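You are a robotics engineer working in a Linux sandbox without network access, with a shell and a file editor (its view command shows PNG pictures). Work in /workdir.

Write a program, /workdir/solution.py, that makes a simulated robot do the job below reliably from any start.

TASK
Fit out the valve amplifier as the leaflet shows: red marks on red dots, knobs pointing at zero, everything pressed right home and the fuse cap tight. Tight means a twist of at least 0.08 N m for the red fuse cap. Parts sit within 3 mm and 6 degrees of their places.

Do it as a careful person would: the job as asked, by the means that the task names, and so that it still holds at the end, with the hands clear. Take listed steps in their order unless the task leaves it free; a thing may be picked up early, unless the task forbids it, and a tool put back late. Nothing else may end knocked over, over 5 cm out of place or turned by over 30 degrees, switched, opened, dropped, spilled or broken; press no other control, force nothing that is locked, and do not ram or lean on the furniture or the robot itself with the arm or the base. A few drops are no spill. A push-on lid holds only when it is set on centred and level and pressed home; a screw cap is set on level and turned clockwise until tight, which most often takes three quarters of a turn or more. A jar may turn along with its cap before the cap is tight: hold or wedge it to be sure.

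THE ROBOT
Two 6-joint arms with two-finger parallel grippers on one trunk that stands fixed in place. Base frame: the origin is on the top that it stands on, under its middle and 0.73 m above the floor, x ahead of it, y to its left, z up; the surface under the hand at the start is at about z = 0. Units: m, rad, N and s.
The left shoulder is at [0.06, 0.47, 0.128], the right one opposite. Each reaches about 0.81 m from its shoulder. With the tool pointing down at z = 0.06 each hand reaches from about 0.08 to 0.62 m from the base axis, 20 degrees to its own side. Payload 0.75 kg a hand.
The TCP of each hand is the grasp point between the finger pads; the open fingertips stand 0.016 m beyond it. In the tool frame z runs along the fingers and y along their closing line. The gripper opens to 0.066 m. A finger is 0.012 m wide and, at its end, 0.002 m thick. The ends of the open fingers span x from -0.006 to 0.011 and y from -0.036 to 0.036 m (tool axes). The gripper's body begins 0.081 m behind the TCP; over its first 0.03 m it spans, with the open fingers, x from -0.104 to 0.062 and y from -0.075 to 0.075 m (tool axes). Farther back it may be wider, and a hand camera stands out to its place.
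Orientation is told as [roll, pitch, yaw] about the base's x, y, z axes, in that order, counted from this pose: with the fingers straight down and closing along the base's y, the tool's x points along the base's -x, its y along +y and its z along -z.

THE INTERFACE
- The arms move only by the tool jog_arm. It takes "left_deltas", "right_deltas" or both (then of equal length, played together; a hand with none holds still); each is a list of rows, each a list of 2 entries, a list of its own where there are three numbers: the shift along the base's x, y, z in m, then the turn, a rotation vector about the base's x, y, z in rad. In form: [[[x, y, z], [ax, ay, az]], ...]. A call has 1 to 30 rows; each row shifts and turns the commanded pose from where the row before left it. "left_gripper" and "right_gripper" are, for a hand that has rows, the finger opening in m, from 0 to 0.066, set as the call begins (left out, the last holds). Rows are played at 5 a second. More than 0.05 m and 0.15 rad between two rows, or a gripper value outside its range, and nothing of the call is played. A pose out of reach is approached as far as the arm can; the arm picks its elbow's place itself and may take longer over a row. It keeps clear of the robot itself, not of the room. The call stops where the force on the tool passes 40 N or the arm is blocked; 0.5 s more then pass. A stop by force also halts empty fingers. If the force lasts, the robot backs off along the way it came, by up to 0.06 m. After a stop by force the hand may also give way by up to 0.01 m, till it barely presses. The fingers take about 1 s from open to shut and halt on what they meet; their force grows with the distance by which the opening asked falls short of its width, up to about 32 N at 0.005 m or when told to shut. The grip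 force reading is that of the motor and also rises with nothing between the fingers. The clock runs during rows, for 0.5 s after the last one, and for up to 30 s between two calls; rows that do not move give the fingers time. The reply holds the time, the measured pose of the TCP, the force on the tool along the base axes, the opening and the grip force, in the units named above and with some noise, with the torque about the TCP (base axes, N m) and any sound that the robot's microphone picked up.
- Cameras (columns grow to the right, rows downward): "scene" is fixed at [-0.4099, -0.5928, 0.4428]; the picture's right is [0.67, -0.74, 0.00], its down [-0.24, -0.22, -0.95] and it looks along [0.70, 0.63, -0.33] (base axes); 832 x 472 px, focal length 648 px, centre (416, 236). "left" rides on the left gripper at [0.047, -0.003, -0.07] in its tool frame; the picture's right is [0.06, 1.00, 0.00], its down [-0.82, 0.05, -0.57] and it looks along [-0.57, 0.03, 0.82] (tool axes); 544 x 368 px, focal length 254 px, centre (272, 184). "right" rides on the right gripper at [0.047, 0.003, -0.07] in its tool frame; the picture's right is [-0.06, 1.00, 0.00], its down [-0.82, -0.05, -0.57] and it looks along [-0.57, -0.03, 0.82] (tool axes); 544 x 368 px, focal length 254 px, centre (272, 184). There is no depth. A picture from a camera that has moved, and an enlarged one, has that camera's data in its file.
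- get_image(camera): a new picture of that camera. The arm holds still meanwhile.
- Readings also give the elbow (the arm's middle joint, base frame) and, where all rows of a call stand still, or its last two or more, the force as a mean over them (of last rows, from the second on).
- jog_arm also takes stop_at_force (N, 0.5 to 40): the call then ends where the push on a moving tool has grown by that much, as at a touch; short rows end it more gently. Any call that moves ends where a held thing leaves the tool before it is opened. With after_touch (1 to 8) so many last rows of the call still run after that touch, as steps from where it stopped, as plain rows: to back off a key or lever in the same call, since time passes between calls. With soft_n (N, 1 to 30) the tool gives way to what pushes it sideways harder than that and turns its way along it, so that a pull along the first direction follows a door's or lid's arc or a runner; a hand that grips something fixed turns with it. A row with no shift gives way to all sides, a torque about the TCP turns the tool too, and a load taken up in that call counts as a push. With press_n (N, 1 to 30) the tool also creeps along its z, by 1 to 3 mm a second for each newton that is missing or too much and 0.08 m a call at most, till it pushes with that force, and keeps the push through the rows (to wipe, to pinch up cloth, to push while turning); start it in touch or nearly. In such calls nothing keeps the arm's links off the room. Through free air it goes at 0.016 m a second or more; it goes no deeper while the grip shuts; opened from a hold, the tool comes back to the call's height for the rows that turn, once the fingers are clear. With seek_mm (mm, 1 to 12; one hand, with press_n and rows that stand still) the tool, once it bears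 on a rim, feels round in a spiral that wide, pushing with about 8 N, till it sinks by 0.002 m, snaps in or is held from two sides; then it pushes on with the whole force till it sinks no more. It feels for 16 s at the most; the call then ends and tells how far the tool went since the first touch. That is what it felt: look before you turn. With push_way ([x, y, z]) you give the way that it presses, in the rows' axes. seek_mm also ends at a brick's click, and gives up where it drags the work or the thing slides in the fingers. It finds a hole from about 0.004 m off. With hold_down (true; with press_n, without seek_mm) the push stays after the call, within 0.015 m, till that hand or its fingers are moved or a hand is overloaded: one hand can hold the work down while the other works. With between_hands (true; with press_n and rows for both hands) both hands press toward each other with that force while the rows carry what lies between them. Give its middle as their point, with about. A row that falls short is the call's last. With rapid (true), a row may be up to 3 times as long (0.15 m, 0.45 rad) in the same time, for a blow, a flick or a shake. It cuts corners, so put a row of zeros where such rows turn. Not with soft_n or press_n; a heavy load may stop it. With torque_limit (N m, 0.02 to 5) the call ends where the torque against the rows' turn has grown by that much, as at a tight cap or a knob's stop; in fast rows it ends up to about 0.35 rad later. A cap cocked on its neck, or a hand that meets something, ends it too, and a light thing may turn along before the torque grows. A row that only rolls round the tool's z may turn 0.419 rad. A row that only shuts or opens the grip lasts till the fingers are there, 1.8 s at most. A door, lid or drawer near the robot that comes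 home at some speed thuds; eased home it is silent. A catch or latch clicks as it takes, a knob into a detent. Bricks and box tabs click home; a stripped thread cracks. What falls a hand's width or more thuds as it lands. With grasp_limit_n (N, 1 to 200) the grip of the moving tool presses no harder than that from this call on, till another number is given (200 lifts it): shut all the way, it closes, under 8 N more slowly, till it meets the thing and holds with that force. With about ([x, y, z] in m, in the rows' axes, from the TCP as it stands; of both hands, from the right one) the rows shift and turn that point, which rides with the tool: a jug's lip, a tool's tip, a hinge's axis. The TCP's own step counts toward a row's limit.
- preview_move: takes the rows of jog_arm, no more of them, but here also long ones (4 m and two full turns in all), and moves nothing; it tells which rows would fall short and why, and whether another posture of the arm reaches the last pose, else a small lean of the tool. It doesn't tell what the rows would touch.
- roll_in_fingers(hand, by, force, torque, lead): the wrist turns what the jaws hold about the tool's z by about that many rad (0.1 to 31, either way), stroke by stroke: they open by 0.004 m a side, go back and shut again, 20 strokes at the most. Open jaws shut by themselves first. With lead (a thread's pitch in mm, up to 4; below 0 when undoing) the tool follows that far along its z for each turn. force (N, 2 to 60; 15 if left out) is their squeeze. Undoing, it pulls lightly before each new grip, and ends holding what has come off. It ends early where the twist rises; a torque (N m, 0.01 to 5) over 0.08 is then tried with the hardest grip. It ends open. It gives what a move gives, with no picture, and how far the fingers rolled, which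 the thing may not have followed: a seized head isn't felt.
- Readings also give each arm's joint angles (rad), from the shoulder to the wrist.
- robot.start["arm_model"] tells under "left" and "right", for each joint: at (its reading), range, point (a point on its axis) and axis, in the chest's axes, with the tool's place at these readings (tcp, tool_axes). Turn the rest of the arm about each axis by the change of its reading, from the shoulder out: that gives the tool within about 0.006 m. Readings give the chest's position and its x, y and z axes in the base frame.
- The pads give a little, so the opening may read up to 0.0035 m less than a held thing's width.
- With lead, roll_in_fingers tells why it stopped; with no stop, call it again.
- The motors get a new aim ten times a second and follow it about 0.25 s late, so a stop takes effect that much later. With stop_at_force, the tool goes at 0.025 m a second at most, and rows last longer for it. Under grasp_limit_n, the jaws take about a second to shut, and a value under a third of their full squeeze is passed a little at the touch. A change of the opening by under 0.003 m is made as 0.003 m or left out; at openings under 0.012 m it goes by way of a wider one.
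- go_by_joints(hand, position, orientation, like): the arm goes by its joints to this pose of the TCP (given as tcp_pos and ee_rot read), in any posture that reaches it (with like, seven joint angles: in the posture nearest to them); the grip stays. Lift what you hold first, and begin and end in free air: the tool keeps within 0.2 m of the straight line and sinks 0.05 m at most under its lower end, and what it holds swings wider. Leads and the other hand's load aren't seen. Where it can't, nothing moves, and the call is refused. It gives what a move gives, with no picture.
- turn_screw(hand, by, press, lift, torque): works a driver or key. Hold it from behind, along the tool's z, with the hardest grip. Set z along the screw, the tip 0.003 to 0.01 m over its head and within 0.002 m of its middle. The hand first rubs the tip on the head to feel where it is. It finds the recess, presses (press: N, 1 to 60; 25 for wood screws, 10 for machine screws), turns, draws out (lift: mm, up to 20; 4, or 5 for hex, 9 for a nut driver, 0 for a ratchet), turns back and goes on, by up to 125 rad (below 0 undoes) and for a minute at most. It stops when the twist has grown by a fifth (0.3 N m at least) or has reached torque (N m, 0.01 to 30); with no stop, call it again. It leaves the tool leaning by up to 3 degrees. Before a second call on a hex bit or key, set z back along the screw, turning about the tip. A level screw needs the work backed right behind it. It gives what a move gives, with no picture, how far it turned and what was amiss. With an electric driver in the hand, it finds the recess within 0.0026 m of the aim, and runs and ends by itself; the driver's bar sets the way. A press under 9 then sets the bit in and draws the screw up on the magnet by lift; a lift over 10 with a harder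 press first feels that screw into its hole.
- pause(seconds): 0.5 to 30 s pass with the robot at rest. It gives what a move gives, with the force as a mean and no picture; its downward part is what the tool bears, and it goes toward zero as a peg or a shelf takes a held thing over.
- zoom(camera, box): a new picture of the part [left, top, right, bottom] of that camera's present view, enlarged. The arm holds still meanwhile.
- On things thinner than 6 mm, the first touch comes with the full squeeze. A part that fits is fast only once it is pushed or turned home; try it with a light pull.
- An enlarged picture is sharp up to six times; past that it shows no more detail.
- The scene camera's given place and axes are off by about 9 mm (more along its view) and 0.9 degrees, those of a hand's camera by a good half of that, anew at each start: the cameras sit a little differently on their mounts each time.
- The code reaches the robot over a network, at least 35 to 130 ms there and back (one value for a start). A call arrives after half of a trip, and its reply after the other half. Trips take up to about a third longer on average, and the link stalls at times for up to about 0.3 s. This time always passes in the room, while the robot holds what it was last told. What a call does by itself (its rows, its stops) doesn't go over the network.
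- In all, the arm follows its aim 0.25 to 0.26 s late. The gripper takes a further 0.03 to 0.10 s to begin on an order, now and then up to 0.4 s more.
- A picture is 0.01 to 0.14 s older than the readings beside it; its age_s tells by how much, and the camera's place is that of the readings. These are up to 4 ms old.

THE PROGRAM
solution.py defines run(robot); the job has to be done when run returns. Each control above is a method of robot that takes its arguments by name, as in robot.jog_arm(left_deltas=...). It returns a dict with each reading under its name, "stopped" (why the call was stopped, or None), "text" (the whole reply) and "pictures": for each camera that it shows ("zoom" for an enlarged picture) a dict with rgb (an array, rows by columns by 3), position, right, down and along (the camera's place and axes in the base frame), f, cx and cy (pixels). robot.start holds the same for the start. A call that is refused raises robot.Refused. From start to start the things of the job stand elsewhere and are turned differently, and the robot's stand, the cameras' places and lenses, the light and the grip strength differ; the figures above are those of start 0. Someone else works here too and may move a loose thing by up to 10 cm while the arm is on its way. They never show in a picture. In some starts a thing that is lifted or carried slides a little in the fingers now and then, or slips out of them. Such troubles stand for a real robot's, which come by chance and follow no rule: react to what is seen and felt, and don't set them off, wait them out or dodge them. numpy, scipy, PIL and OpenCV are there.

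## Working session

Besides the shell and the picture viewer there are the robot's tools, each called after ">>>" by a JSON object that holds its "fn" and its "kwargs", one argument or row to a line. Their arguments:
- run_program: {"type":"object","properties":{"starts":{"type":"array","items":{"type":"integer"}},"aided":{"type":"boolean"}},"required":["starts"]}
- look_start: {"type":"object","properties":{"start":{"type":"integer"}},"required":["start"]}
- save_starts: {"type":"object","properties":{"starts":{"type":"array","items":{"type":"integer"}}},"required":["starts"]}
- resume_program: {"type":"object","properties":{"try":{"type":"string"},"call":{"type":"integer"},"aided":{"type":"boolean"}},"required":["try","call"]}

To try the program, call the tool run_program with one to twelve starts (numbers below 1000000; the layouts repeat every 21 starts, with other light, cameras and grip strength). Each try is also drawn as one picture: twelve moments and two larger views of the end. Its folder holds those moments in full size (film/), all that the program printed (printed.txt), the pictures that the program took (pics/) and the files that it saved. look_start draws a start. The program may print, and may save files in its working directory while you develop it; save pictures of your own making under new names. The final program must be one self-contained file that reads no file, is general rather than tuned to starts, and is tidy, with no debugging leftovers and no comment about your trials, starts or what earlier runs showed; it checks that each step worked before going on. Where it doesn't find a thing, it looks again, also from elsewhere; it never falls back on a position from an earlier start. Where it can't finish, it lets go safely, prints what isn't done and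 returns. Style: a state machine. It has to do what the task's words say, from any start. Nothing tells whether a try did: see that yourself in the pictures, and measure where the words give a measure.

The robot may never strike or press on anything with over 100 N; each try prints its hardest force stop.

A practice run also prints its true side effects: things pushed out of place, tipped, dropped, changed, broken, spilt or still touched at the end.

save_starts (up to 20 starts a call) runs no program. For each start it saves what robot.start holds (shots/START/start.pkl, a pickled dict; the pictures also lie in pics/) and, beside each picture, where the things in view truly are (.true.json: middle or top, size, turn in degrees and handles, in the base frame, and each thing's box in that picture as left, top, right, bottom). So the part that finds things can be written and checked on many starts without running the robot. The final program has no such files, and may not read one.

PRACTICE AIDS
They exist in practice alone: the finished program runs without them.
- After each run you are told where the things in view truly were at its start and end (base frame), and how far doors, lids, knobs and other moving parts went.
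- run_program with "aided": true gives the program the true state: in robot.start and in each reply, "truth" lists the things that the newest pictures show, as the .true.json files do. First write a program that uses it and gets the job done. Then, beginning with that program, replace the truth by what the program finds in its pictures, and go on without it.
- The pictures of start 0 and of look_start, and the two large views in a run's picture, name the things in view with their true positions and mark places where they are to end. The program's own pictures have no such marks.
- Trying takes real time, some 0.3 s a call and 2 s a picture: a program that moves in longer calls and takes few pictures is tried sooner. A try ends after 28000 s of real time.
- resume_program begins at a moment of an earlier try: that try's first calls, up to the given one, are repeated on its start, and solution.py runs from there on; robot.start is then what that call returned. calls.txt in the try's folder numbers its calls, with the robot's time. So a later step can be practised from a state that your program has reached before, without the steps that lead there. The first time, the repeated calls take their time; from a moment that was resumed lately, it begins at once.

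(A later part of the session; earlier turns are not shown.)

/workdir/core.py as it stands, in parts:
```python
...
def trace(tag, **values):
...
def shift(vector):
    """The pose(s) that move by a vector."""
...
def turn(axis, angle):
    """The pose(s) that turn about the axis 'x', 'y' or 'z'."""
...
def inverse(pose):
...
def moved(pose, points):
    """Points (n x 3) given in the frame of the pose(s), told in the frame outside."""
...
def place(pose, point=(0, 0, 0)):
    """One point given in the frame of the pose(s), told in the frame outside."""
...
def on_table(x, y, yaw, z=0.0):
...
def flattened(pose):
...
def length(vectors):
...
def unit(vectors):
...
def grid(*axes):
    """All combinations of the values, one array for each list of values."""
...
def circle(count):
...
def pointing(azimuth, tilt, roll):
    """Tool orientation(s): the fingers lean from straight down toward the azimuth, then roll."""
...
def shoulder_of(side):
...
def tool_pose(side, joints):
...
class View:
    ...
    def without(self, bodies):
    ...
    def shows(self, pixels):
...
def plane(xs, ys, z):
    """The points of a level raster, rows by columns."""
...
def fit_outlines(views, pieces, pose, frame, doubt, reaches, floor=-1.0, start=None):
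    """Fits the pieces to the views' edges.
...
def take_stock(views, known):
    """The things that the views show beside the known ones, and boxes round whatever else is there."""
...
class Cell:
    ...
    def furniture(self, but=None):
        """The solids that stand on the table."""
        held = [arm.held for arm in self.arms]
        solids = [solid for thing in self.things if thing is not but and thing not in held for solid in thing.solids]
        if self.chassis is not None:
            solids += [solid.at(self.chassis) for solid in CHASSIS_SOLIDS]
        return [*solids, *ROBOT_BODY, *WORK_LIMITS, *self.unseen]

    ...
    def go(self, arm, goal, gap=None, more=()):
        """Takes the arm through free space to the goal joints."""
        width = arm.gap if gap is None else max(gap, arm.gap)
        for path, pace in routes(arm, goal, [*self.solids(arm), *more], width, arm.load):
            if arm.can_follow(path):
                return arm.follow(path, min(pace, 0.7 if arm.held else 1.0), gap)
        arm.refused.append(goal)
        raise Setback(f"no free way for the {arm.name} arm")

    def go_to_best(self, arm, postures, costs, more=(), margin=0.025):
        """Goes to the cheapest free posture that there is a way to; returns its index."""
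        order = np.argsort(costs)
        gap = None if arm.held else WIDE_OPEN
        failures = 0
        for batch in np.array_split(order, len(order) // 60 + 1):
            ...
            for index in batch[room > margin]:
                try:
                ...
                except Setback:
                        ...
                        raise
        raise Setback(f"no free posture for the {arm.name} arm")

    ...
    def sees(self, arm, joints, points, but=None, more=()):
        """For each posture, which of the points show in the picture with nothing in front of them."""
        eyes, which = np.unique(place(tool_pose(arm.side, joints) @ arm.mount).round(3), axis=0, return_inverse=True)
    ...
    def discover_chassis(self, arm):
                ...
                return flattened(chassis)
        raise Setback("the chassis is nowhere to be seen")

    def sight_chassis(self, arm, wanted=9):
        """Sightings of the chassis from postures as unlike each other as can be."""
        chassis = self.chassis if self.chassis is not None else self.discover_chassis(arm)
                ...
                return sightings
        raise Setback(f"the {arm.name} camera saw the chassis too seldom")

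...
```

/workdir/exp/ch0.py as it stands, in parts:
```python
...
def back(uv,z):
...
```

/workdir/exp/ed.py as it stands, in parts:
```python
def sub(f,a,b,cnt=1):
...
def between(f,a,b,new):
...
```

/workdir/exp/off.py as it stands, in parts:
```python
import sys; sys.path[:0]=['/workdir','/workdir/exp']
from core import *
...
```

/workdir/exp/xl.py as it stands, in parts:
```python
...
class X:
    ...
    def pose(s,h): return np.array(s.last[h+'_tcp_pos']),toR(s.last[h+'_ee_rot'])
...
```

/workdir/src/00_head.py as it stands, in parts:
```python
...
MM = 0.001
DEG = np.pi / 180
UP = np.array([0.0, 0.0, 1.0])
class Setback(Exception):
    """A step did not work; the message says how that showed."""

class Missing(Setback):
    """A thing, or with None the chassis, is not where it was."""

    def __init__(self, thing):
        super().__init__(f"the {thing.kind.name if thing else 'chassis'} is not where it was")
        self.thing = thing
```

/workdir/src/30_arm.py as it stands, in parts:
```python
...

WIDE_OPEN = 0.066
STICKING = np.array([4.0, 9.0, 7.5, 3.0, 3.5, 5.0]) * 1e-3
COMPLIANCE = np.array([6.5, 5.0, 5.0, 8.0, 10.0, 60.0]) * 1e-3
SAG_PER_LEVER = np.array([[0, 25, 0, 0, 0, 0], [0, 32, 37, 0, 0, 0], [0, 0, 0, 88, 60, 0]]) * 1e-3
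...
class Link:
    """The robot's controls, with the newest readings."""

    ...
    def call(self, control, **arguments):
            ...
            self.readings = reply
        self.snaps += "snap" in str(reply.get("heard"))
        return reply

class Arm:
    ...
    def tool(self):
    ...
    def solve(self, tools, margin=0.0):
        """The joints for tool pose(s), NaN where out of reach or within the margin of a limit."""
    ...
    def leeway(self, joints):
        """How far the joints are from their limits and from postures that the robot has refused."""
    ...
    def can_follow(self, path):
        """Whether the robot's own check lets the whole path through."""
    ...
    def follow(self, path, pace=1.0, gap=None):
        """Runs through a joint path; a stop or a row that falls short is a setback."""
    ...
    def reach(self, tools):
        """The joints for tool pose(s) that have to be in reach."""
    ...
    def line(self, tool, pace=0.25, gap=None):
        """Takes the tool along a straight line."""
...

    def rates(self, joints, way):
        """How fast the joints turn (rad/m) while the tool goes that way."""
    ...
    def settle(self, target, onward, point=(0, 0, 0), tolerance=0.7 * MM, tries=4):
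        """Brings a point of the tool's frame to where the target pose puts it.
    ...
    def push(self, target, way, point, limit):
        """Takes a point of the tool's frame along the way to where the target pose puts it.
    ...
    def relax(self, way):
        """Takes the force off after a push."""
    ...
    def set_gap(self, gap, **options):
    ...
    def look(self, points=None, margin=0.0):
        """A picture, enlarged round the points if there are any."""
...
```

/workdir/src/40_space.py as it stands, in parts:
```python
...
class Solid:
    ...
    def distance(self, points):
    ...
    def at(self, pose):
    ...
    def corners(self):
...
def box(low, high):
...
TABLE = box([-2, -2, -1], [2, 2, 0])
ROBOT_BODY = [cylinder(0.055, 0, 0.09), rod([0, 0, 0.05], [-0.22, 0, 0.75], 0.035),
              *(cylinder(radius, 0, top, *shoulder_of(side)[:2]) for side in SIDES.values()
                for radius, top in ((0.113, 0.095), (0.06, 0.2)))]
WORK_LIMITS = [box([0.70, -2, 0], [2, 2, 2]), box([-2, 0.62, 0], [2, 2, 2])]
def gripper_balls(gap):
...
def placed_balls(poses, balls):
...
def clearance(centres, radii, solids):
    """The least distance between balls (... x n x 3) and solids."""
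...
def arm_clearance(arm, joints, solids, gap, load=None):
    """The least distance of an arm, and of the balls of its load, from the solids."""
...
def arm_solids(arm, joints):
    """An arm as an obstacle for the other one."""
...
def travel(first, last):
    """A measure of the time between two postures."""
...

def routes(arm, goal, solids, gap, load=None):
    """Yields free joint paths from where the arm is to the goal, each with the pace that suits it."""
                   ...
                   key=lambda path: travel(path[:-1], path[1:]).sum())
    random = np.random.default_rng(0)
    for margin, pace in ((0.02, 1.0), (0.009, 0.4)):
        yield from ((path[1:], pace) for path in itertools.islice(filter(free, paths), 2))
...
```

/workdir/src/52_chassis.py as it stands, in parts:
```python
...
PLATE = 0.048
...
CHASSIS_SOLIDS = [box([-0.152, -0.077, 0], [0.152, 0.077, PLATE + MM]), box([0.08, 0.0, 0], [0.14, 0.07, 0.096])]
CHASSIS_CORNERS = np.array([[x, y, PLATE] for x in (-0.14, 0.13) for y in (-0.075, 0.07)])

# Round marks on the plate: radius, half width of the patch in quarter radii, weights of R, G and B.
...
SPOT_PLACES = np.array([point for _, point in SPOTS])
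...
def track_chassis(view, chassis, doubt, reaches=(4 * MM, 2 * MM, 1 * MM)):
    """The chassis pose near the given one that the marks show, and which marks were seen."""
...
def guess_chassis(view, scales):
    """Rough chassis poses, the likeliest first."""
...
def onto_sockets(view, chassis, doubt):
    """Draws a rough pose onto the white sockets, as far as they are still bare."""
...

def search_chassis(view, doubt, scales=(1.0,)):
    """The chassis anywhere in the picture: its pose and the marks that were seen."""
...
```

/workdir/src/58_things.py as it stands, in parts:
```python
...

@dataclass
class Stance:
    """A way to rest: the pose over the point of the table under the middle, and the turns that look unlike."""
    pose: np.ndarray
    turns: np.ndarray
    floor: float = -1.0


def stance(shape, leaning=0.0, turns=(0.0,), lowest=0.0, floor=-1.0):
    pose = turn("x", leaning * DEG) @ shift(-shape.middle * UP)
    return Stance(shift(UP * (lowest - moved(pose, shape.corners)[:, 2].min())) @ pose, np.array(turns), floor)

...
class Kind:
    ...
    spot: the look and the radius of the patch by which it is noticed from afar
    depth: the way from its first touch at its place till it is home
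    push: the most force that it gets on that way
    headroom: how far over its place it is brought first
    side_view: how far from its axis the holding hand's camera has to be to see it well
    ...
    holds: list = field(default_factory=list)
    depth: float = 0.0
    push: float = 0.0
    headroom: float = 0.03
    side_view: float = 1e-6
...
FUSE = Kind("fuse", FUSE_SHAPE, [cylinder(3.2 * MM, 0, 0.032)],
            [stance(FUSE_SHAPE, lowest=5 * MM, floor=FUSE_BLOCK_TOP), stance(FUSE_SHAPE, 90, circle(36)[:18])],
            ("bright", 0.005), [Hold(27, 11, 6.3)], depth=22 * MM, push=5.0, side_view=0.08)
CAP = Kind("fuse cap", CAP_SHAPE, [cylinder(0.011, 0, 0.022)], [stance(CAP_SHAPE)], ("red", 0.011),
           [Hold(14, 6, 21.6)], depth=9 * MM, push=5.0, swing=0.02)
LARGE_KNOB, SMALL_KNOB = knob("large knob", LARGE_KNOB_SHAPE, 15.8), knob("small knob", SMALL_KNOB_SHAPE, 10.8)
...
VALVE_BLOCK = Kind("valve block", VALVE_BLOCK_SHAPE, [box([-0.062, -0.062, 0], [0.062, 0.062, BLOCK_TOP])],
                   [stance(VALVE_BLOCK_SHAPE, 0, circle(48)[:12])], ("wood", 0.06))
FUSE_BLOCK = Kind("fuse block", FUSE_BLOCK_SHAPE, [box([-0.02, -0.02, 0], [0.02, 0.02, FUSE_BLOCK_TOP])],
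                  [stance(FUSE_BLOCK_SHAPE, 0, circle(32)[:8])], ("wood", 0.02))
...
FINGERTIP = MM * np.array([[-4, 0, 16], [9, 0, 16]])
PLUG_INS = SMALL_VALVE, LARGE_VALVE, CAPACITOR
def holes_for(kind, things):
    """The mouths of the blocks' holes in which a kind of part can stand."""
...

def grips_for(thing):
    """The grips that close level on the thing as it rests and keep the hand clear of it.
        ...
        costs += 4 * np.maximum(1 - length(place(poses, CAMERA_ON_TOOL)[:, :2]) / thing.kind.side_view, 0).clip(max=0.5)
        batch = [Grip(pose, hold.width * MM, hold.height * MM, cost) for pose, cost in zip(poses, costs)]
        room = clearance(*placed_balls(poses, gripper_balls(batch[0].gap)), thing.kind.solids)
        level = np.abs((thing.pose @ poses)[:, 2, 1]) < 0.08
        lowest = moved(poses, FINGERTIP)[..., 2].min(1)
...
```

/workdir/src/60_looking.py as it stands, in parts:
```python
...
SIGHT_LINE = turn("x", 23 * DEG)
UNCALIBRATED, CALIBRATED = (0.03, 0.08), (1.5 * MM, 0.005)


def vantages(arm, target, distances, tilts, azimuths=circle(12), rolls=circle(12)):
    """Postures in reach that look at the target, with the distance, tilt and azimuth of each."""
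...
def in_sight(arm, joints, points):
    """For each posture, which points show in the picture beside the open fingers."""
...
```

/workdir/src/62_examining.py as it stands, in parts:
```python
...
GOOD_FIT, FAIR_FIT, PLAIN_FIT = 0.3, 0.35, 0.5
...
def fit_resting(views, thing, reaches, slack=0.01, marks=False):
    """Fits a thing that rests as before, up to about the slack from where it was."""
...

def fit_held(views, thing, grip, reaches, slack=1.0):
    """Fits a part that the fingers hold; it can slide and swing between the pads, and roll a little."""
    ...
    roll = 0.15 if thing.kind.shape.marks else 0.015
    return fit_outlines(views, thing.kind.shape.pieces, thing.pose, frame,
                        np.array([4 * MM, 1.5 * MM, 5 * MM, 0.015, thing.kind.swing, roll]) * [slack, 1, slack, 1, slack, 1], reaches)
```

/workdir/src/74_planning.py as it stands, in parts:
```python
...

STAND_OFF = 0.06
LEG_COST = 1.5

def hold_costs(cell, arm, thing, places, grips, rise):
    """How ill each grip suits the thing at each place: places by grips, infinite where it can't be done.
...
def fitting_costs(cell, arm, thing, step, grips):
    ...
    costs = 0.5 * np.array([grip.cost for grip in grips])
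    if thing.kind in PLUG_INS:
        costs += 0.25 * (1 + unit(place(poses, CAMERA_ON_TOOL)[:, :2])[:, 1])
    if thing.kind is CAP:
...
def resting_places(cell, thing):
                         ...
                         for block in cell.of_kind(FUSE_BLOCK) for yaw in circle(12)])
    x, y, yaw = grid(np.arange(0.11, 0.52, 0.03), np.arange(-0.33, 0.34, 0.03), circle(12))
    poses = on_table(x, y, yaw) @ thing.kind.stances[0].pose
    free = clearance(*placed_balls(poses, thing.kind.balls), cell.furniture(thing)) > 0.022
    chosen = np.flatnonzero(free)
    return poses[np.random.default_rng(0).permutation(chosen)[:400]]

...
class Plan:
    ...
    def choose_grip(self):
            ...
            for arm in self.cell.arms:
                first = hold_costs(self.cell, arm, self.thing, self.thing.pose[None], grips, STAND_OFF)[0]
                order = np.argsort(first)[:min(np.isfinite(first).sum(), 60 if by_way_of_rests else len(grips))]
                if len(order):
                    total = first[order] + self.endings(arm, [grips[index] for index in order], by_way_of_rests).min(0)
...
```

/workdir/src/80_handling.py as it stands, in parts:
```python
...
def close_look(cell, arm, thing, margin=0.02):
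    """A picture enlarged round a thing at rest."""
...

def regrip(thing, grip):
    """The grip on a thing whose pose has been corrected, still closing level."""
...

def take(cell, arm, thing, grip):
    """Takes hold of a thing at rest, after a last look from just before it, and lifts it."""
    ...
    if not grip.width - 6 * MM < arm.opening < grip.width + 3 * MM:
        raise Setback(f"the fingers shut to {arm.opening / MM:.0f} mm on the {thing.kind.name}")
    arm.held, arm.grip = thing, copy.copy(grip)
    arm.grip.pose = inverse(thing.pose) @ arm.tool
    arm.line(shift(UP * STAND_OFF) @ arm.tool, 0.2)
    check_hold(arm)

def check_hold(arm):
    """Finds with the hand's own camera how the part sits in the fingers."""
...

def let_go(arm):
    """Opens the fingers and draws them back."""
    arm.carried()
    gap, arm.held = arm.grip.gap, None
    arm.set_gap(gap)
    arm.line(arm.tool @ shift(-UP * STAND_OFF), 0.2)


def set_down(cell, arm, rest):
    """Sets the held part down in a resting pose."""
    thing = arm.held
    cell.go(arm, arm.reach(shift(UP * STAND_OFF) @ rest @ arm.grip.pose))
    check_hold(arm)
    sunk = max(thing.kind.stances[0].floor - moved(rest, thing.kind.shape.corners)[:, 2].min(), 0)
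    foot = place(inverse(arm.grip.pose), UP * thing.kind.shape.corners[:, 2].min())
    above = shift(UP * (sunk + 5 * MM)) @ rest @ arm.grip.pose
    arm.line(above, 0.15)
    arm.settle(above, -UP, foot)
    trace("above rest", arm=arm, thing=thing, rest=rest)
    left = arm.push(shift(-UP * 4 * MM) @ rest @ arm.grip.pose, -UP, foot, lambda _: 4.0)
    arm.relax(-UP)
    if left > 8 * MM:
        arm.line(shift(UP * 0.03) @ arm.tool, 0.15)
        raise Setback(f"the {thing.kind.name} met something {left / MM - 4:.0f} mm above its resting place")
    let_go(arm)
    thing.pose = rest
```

```bash
cd /workdir; git init -q 2>/dev/null; printf 'runs/\nshots/\nv/\nstart0/\n__pycache__/\n' > .gitignore; git add -A >/dev/null 2>&1; git -c user.name=a -c user.email=a@b commit -qm "before state machine" 2>&1 | tail -1
cat > /tmp/e1.py <<'EOF'
import sys; sys.path.insert(0,'/workdir/exp')
from ed import *
# --- arm
sub('30_arm.py','''        self.snaps += "snap" in str(reply.get("heard"))
''','''        self.snaps += ("snap" in str(reply.get("heard"))) - ("pop" in str(reply.get("heard")))
''')
sub('30_arm.py','''    """The robot's controls, with the newest readings."""''','''    """The robot's controls, with the newest readings and the count of parts heard to snap home."""''')
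sub('30_arm.py','''    def rates(self, joints, way):''','''    def back_off(self, way, distance=STAND_OFF):
        """Takes the tool that way, as far as is in reach."""
        joints = self.solve(shift(np.linspace(0, distance, 9)[1:, None] * way) @ self.tool, margin=-0.012)
        path = list(itertools.takewhile(lambda posture: np.isfinite(posture[0]), joints))
        if path:
            self.follow(path, 0.2)

    def rates(self, joints, way):''')
sub('30_arm.py','''WIDE_OPEN = 0.066
''','''WIDE_OPEN = 0.066
STAND_OFF = 0.06
''')
sub('74_planning.py','''STAND_OFF = 0.06
''','')
# --- things
sub('58_things.py','''    depth: the way from its first touch at its place till it is home
''','''    depth: the way from its first touch at its place till it is home
    stop: the height over home at which the hand's push ends; below zero for a part that snaps in
''')
sub('58_things.py','''    depth: float = 0.0
''','''    depth: float = 0.0
    stop: float = -3 * MM
''')
sub('58_things.py','depth=22 * MM, push=5.0','depth=22 * MM, stop=9 * MM, push=5.0')
sub('58_things.py','depth=9 * MM, push=5.0','depth=6 * MM, stop=MM, push=5.0')
between('58_things.py','@dataclass\nclass Grip:','def grips_for','''@dataclass
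class Grip:
    """The tool's pose in a thing's frame, the open fingers' gap, and the thing's width and height there."""
    pose: np.ndarray
    gap: float
    cost: float
    width: float = 0.0
    height: float = 0.0


''')
sub('58_things.py','''        batch = [Grip(pose, hold.width * MM, hold.height * MM, cost) for pose, cost in zip(poses, costs)]
        room = clearance(*placed_balls(poses, gripper_balls(batch[0].gap)), thing.kind.solids)
''','''        gap = min(hold.width * MM + 0.024, WIDE_OPEN)
        batch = [Grip(pose, gap, cost, hold.width * MM, hold.height * MM) for pose, cost in zip(poses, costs)]
        room = clearance(*placed_balls(poses, gripper_balls(gap)), thing.kind.solids)
''')
open('/workdir/src/58_things.py','a').write('''

def presses_for(kind):
    """The poses in which the fingertips, nearly shut, bear on the top of a part."""
    azimuth, tilt, roll = grid(circle(8), DEG * np.array([0, 10, 20, 30]), circle(12))
    poses = shift(UP * kind.shape.corners[:, 2].max()) @ pointing(azimuth, tilt, roll) @ shift(-FINGERTIP.mean(0))
    return [Grip(pose, 4 * MM, (angle / (15 * DEG)) ** 2) for pose, angle in zip(poses, tilt)]
''')
# --- examining
sub('62_examining.py','def fit_held(views, thing, grip, reaches, slack=1.0):','def fit_held(views, thing, grip, reaches, slack=1.0, floor=-1.0):')
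between('62_examining.py','    return fit_outlines(views, thing.kind.shape.pieces, thing.pose, frame,\n                        np.array([4 * MM',None,'''    doubt = [4 * MM * slack, 1.5 * MM, 5 * MM * slack, 0.015, thing.kind.swing * slack, roll]
    return fit_outlines(views, thing.kind.shape.pieces, thing.pose, frame, doubt, reaches, floor)
''')
# --- planning
between('74_planning.py','    if thing.kind in PLUG_INS:\n        holes =','    x, y, yaw = grid','''    holes = [hole for hole in holes_for(thing.kind, cell.things)
             if all(length((hole - middle)[:2]) > 0.03 for middle in others)]
    if thing.kind in PLUG_INS:
        return np.array([shift(hole) @ turn("z", yaw) @ shift([0, -MM, 0]) for hole in holes for yaw in circle(24)])
    if thing.kind is FUSE:
        return np.array([on_table(*hole[:2], yaw, 5 * MM) for hole in holes for yaw in circle(12)])
''')
sub('74_planning.py','''    chosen = np.flatnonzero(free)
    return poses[np.random.default_rng(0).permutation(chosen)[:400]]''','''    return poses[cell.random.permutation(np.flatnonzero(free))[:400]]''')
sub('74_planning.py','''                first = hold_costs(self.cell, arm, self.thing, self.thing.pose[None], grips, STAND_OFF)[0]
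''','''                first = hold_costs(self.cell, arm, self.thing, self.thing.pose[None], grips, STAND_OFF)[0]
                first = self.cell.varied(first)
''')
EOF
python3 /tmp/e1.py
cat > src/70_cell.py <<'EOF'
# ------------------------------------------------------------------------------------------------
# The work cell: both arms and what is known about the things round them
# ------------------------------------------------------------------------------------------------

UNSURVEYED = [box([-0.1, -0.7, 0], [0.8, 0.7, 0.15]), box([0.52, -0.25, 0], [0.8, 0.36, 0.27])]


class Cell:
    """With unrest above zero, choices stray from the cheapest, so that a new try differs from the last."""

    def __init__(self, robot):
        self.link = Link(robot)
        self.arms = [Arm(self.link, name) for name in SIDES]
        self.chassis = None
        self.things = []
        self.clutter = UNSURVEYED
        self.random = np.random.default_rng(0)
        self.unrest = 0.0

    def varied(self, costs):
        return costs + self.unrest * self.random.random(np.shape(costs))

    def other(self, arm):
        return self.arms[1 - self.arms.index(arm)]

    def nearest(self, point):
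        return min(self.arms, key=lambda arm: length(point - shoulder_of(arm.side)))

    @property
    def holder(self):
        return next((arm for arm in self.arms if arm.held), None)

    @property
    def fitted(self):
        return [thing for thing in self.things if thing.home is not None]

    def loose(self, kind):
        return [thing for thing in self.things if thing.kind is kind and thing.home is None]

    def set_chassis(self, pose):
        self.chassis = flattened(pose)
        for thing in self.fitted:
            thing.pose = self.chassis @ thing.home

    # Free space

    def furniture(self, but=None):
        """The solids that stand on the table."""
        held = [arm.held for arm in self.arms]
        solids = [solid for thing in self.things if thing is not but and thing not in held for solid in thing.solids]
        if self.chassis is not None:
            solids += [solid.at(self.chassis) for solid in CHASSIS_SOLIDS]
        return [*solids, *ROBOT_BODY, *WORK_LIMITS, *self.clutter]

    def solids(self, arm):
        other = self.other(arm)
        carried = other.carried().solids if other.held else []
        return [TABLE, *self.furniture(), *arm_solids(other, other.joints), *carried]

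    def room(self, arm):
        """How far the arm and its load are from everything else."""
        return arm_clearance(arm, arm.joints[None], self.solids(arm), arm.gap, arm.load)[0]

    def go(self, arm, goal, gap=None, more=()):
        """Takes the arm through free space to the goal joints."""
        width = arm.gap if gap is None else max(gap, arm.gap)
        for path, pace in routes(arm, goal, [*self.solids(arm), *more], width, arm.load, self.random):
            if arm.can_follow(path):
                return arm.follow(path, min(pace, 0.7 if arm.held else 1.0), gap)
        arm.refused.append(goal)
        raise NoWay(f"no free way for the {arm.name} arm")

    def go_to_best(self, arm, postures, costs, more=(), margin=0.025):
        """Goes to the cheapest free posture that there is a way to; returns its index."""
        order = np.argsort(self.varied(costs))
        gap = None if arm.held else WIDE_OPEN
        solids = [*self.solids(arm), *more]
        free = (index for batch in np.array_split(order, len(order) // 60 + 1)
                for index in batch[arm_clearance(arm, postures[batch], solids, gap or arm.gap, arm.load) > margin])
        for index in itertools.islice((index for index in free if arm.leeway(postures[index]) > 0), 5):
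            try:
                self.go(arm, postures[index], gap)
                return index
            except NoWay:
                continue
        raise NoWay(f"no free posture for the {arm.name} arm")

    def park(self, arm):
        rest = np.array([0.15 * -arm.side, -0.6, 1.85, 0, 1.7, 0]) + arm.offsets
        if np.abs(arm.joints - rest)[:3].max() > 0.1:
            self.go(arm, rest)

    # Looking round

    def sees(self, arm, joints, points, but=None, more=()):
        """For each posture, which of the points show in the picture with nothing in front of them."""
        eyes, which = np.unique(place(tool_pose(arm.side, joints) @ arm.mount).round(3), axis=0, return_inverse=True)
        steps = np.geomspace(0.008, 0.2, 18)[:, None]
        rays = points[:, None] + unit(eyes[:, None] - points)[:, :, None] * steps
        clear = clearance(rays, np.zeros(len(steps)), [*self.furniture(but), *more]) > 0
        return clear[which.ravel()] & in_sight(arm, joints, points)

    def find_chassis(self, arm, doubt):
        """Looks where the chassis was, then over the middle of the table, till it shows."""
        places = [(0.34, 0.0), (0.42, 0.05), (0.25, 0.0), (0.34, 0.15), (0.34, -0.15)]
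        for x, y in places if self.chassis is None else [self.chassis[:2, 3], *places]:
            joints, _, tilt, _ = vantages(arm, [x, y, PLATE], [0.36], DEG * np.array([10, 20, 30]))
            area = plane(x + np.linspace(-0.15, 0.15, 5), y + np.linspace(-0.2, 0.2, 5), PLATE).reshape(-1, 3)
            costs = 0.1 * travel(arm.joints, joints) + tilt - 3 * in_sight(arm, joints, area).mean(1)
            self.go_to_best(arm, joints, costs, UNSURVEYED)
            chassis, seen = search_chassis(arm.look(), doubt, self.chassis)
            if len(seen) >= 6:
                chassis, seen = search_chassis(arm.look(moved(chassis, SPOT_PLACES), 0.02), doubt, chassis)
            trace("chassis", count=len(seen), chassis=chassis, arm=arm)
            if len(seen) >= 14:
                return self.set_chassis(chassis)
        raise Setback("the chassis is nowhere to be seen")

    def sight_chassis(self, arm, wanted=9):
        """Sightings of the chassis from postures as unlike each other as can be."""
        joints, *_ = vantages(arm, place(self.chassis, [-0.035, 0, PLATE]), [0.25, 0.31, 0.38],
                              DEG * np.array([8, 20, 32, 42]), circle(16), circle(16))
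        shown = in_sight(arm, joints, moved(self.chassis, SPOT_PLACES)).mean(1)
        sightings, visited = [], [arm.joints]
        for _ in range(2 * wanted):
            novelty = np.min([length((joints - other) * [3, 2, 2, 2, 2, 0.5]) for other in visited], 0)
            costs = 0.15 * travel(arm.joints, joints) - novelty + 6 * np.maximum(0.85 - shown, 0)
            visited.append(joints[self.go_to_best(arm, joints, costs)])
            view = arm.look(moved(self.chassis, SPOT_PLACES), 0.045)
            found, seen = search_chassis(view, UNCALIBRATED)
            if len(seen) >= 20:
                sightings.append((view, inverse(found) @ view.pose))
                self.set_chassis(found)
            if len(sightings) == wanted:
                return sightings
        raise Setback(f"the {arm.name} camera saw the chassis too seldom")

    def calibrate(self):
        sightings = []
        for arm in self.arms:
            self.park(self.other(arm))
            self.find_chassis(arm, UNCALIBRATED)
            sightings += self.sight_chassis(arm)
        errors = calibrate(self.arms, sightings, self.chassis)
        trace("calibrated", errors=errors.round(1))
        if np.percentile(errors, 75) > 2.0:
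            raise Setback("the sightings of the chassis disagree")
        view, camera = sightings[-1]
        arm = view.arm
        self.set_chassis(tool_pose(arm.side, view.motors + arm.offsets) @ arm.mount @ inverse(camera))

    def overviews(self, arm):
        """Views that together cover the arm's half of the table, with all that is known left out."""
        cells = plane(np.arange(0.0, 0.58, 0.03), arm.side * np.arange(-0.06, 0.5, 0.03), 0.02).reshape(-1, 3)
        cells = cells[np.min([solid.distance(cells) for solid in ROBOT_BODY], 0) > 0]
        targets = plane([0.08, 0.2, 0.32, 0.44, 0.52], arm.side * np.array([0.05, 0.2, 0.35]), 0.0).reshape(-1, 3)
        targets[:, :2] += min(self.unrest, 0.04) * self.random.normal(size=(len(targets), 2))
        joints = np.vstack([vantages(arm, target, [0.36], DEG * np.array([5, 18, 30]), circle(6))[0] for target in targets])
        sight = place(tool_pose(arm.side, joints) @ arm.mount)[:, None] - cells
        covers = in_sight(arm, joints, cells) & (unit(sight)[..., 2] > np.cos(42 * DEG))
        other = self.other(arm)
        known = [*ROBOT_BODY, *(solid.at(self.chassis) for solid in CHASSIS_SOLIDS), *arm_solids(other, other.joints)]
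        need, views = np.ones(len(cells)), []
        while (need == 1).mean() > 0.02 and len(views) < 8:
            index = self.go_to_best(arm, joints, 3 * travel(arm.joints, joints) - covers @ need)
            parts = self.fitted + [hand.carried() for hand in self.arms if hand.held]
            views.append(arm.look().without([solid.corners for solid in known + [s for part in parts for s in part.solids]]))
            need[covers[index]] *= 0.15
        return views

    def survey(self):
        """Finds anew all that is loose on the table."""
        self.clutter, views = UNSURVEYED, []
        for arm in self.arms:
            self.park(self.other(arm))
            views += self.overviews(arm)
        self.things, self.clutter = take_stock(views, self.fitted + [arm.held for arm in self.arms if arm.held])
        trace("survey", views=views, cell=self)
EOF
cat > /tmp/e2.py <<'EOF'
import sys; sys.path.insert(0,'/workdir/exp')
from ed import *
sub('00_head.py','''class Missing(Setback):
    """A thing, or with None the chassis, is not where it was."""

    def __init__(self, thing):
        super().__init__(f"the {thing.kind.name if thing else 'chassis'} is not where it was")
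        self.thing = thing
''','''class NoWay(Setback):
    """An arm has not moved, since there is no free way to its goal."""


class Missing(Setback):
    """A thing is not where it was."""

    def __init__(self, thing):
        super().__init__(f"the {thing.kind.name} is not where it was")
''')
sub('40_space.py','def routes(arm, goal, solids, gap, load=None):','def routes(arm, goal, solids, gap, load, random):')
sub('40_space.py','''    random = np.random.default_rng(0)
''','')
between('52_chassis.py','def search_chassis(',None,'''def search_chassis(view, doubt, expected=None):
    """The chassis where it is expected or anywhere in the picture: its pose and the marks that were seen."""
    reaches = 5 * MM, 5 * MM, 3 * MM, 2 * MM, MM
    best = (None, []) if expected is None else track_chassis(view, expected, doubt, reaches)
    if len(best[1]) < 24:
        for guess in guess_chassis(view, (1.0,) if doubt is CALIBRATED else (0.92, 1.0, 1.08)):
            found = track_chassis(view, onto_sockets(view, guess, doubt), doubt, reaches)
            best = max(best, found, key=lambda entry: len(entry[1]))
            if len(best[1]) >= 24:
                break
    return best
''')
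sub('60_looking.py','''UNCALIBRATED, CALIBRATED = (0.03, 0.08), (1.5 * MM, 0.005)
''','')
sub('52_chassis.py','''CHASSIS_CORNERS = np.array([[x, y, PLATE] for x in (-0.14, 0.13) for y in (-0.075, 0.07)])
''','''# How far the chassis may seem off the table, and tilted, before and after the arms are calibrated.
UNCALIBRATED, CALIBRATED = (0.03, 0.08), (1.5 * MM, 0.005)
''')
# --- handling
between('80_handling.py','def regrip(','def take(','')
sub('80_handling.py','''    arm.line(shift(UP * STAND_OFF) @ arm.tool, 0.2)
    check_hold(arm)''','''    arm.back_off(UP)
    check_hold(arm)''')
sub('80_handling.py','''        raise Setback(f"the fingers shut to {arm.opening / MM:.0f} mm on the {thing.kind.name}")''','''        arm.set_gap(grip.gap)
        raise Missing(thing)''')
between('80_handling.py','def let_go(arm):',None,'''def let_go(arm):
    """Opens the fingers and draws them back."""
    arm.carried()
    arm.held = None
    arm.set_gap(arm.grip.gap)
    arm.back_off(-arm.tool[:3, 2])


def follow_block(cell, arm, rest):
    """The resting pose, corrected by a look at the block that it is in, if any."""
    for block in cell.loose(VALVE_BLOCK) + cell.loose(FUSE_BLOCK):
        if block.solids[0].distance(place(rest)) < 2 * MM:
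            view = close_look(cell, arm, block, 0.012)
            fit = fit_resting([view], block, (5 * MM, 3 * MM, 1.5 * MM), 4 * MM)
            trace("block", view=view, thing=block, fit=fit)
            if fit.score < GOOD_FIT:
                raise Missing(block)
            rest, block.pose = flattened(fit.pose) @ inverse(flattened(block.pose)) @ rest, fit.pose
    return rest


def set_down(cell, arm, rest):
    """Sets the held part down in a resting pose."""
    thing = arm.held
    cell.park(cell.other(arm))
    cell.go(arm, arm.reach(shift(UP * STAND_OFF) @ rest @ arm.grip.pose))
    check_hold(arm)
    rest = follow_block(cell, arm, rest)
    sunk = max(thing.kind.stances[0].floor - moved(rest, thing.kind.shape.corners)[:, 2].min(), 0)
    foot = place(inverse(arm.grip.pose), UP * thing.kind.shape.corners[:, 2].min())
    above = shift(UP * (sunk + 5 * MM)) @ rest @ arm.grip.pose
    arm.line(above, 0.15)
    arm.settle(above, -UP, foot)
    trace("above rest", arm=arm, thing=thing, rest=rest)
    height = arm.push(shift(-UP * 5 * MM) @ rest @ arm.grip.pose, -UP, foot, lambda _: 4.0) - 5 * MM
    arm.relax(-UP)
    if height > 4 * MM:
        raise Setback(f"the {thing.kind.name} met something {height / MM:.0f} mm above its resting place")
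    let_go(arm)
    thing.pose = rest
''')
EOF
python3 /tmp/e2.py; grep -n CHASSIS_CORNERS src/*.py
```

```text
bash: line 132: git: command not found
```

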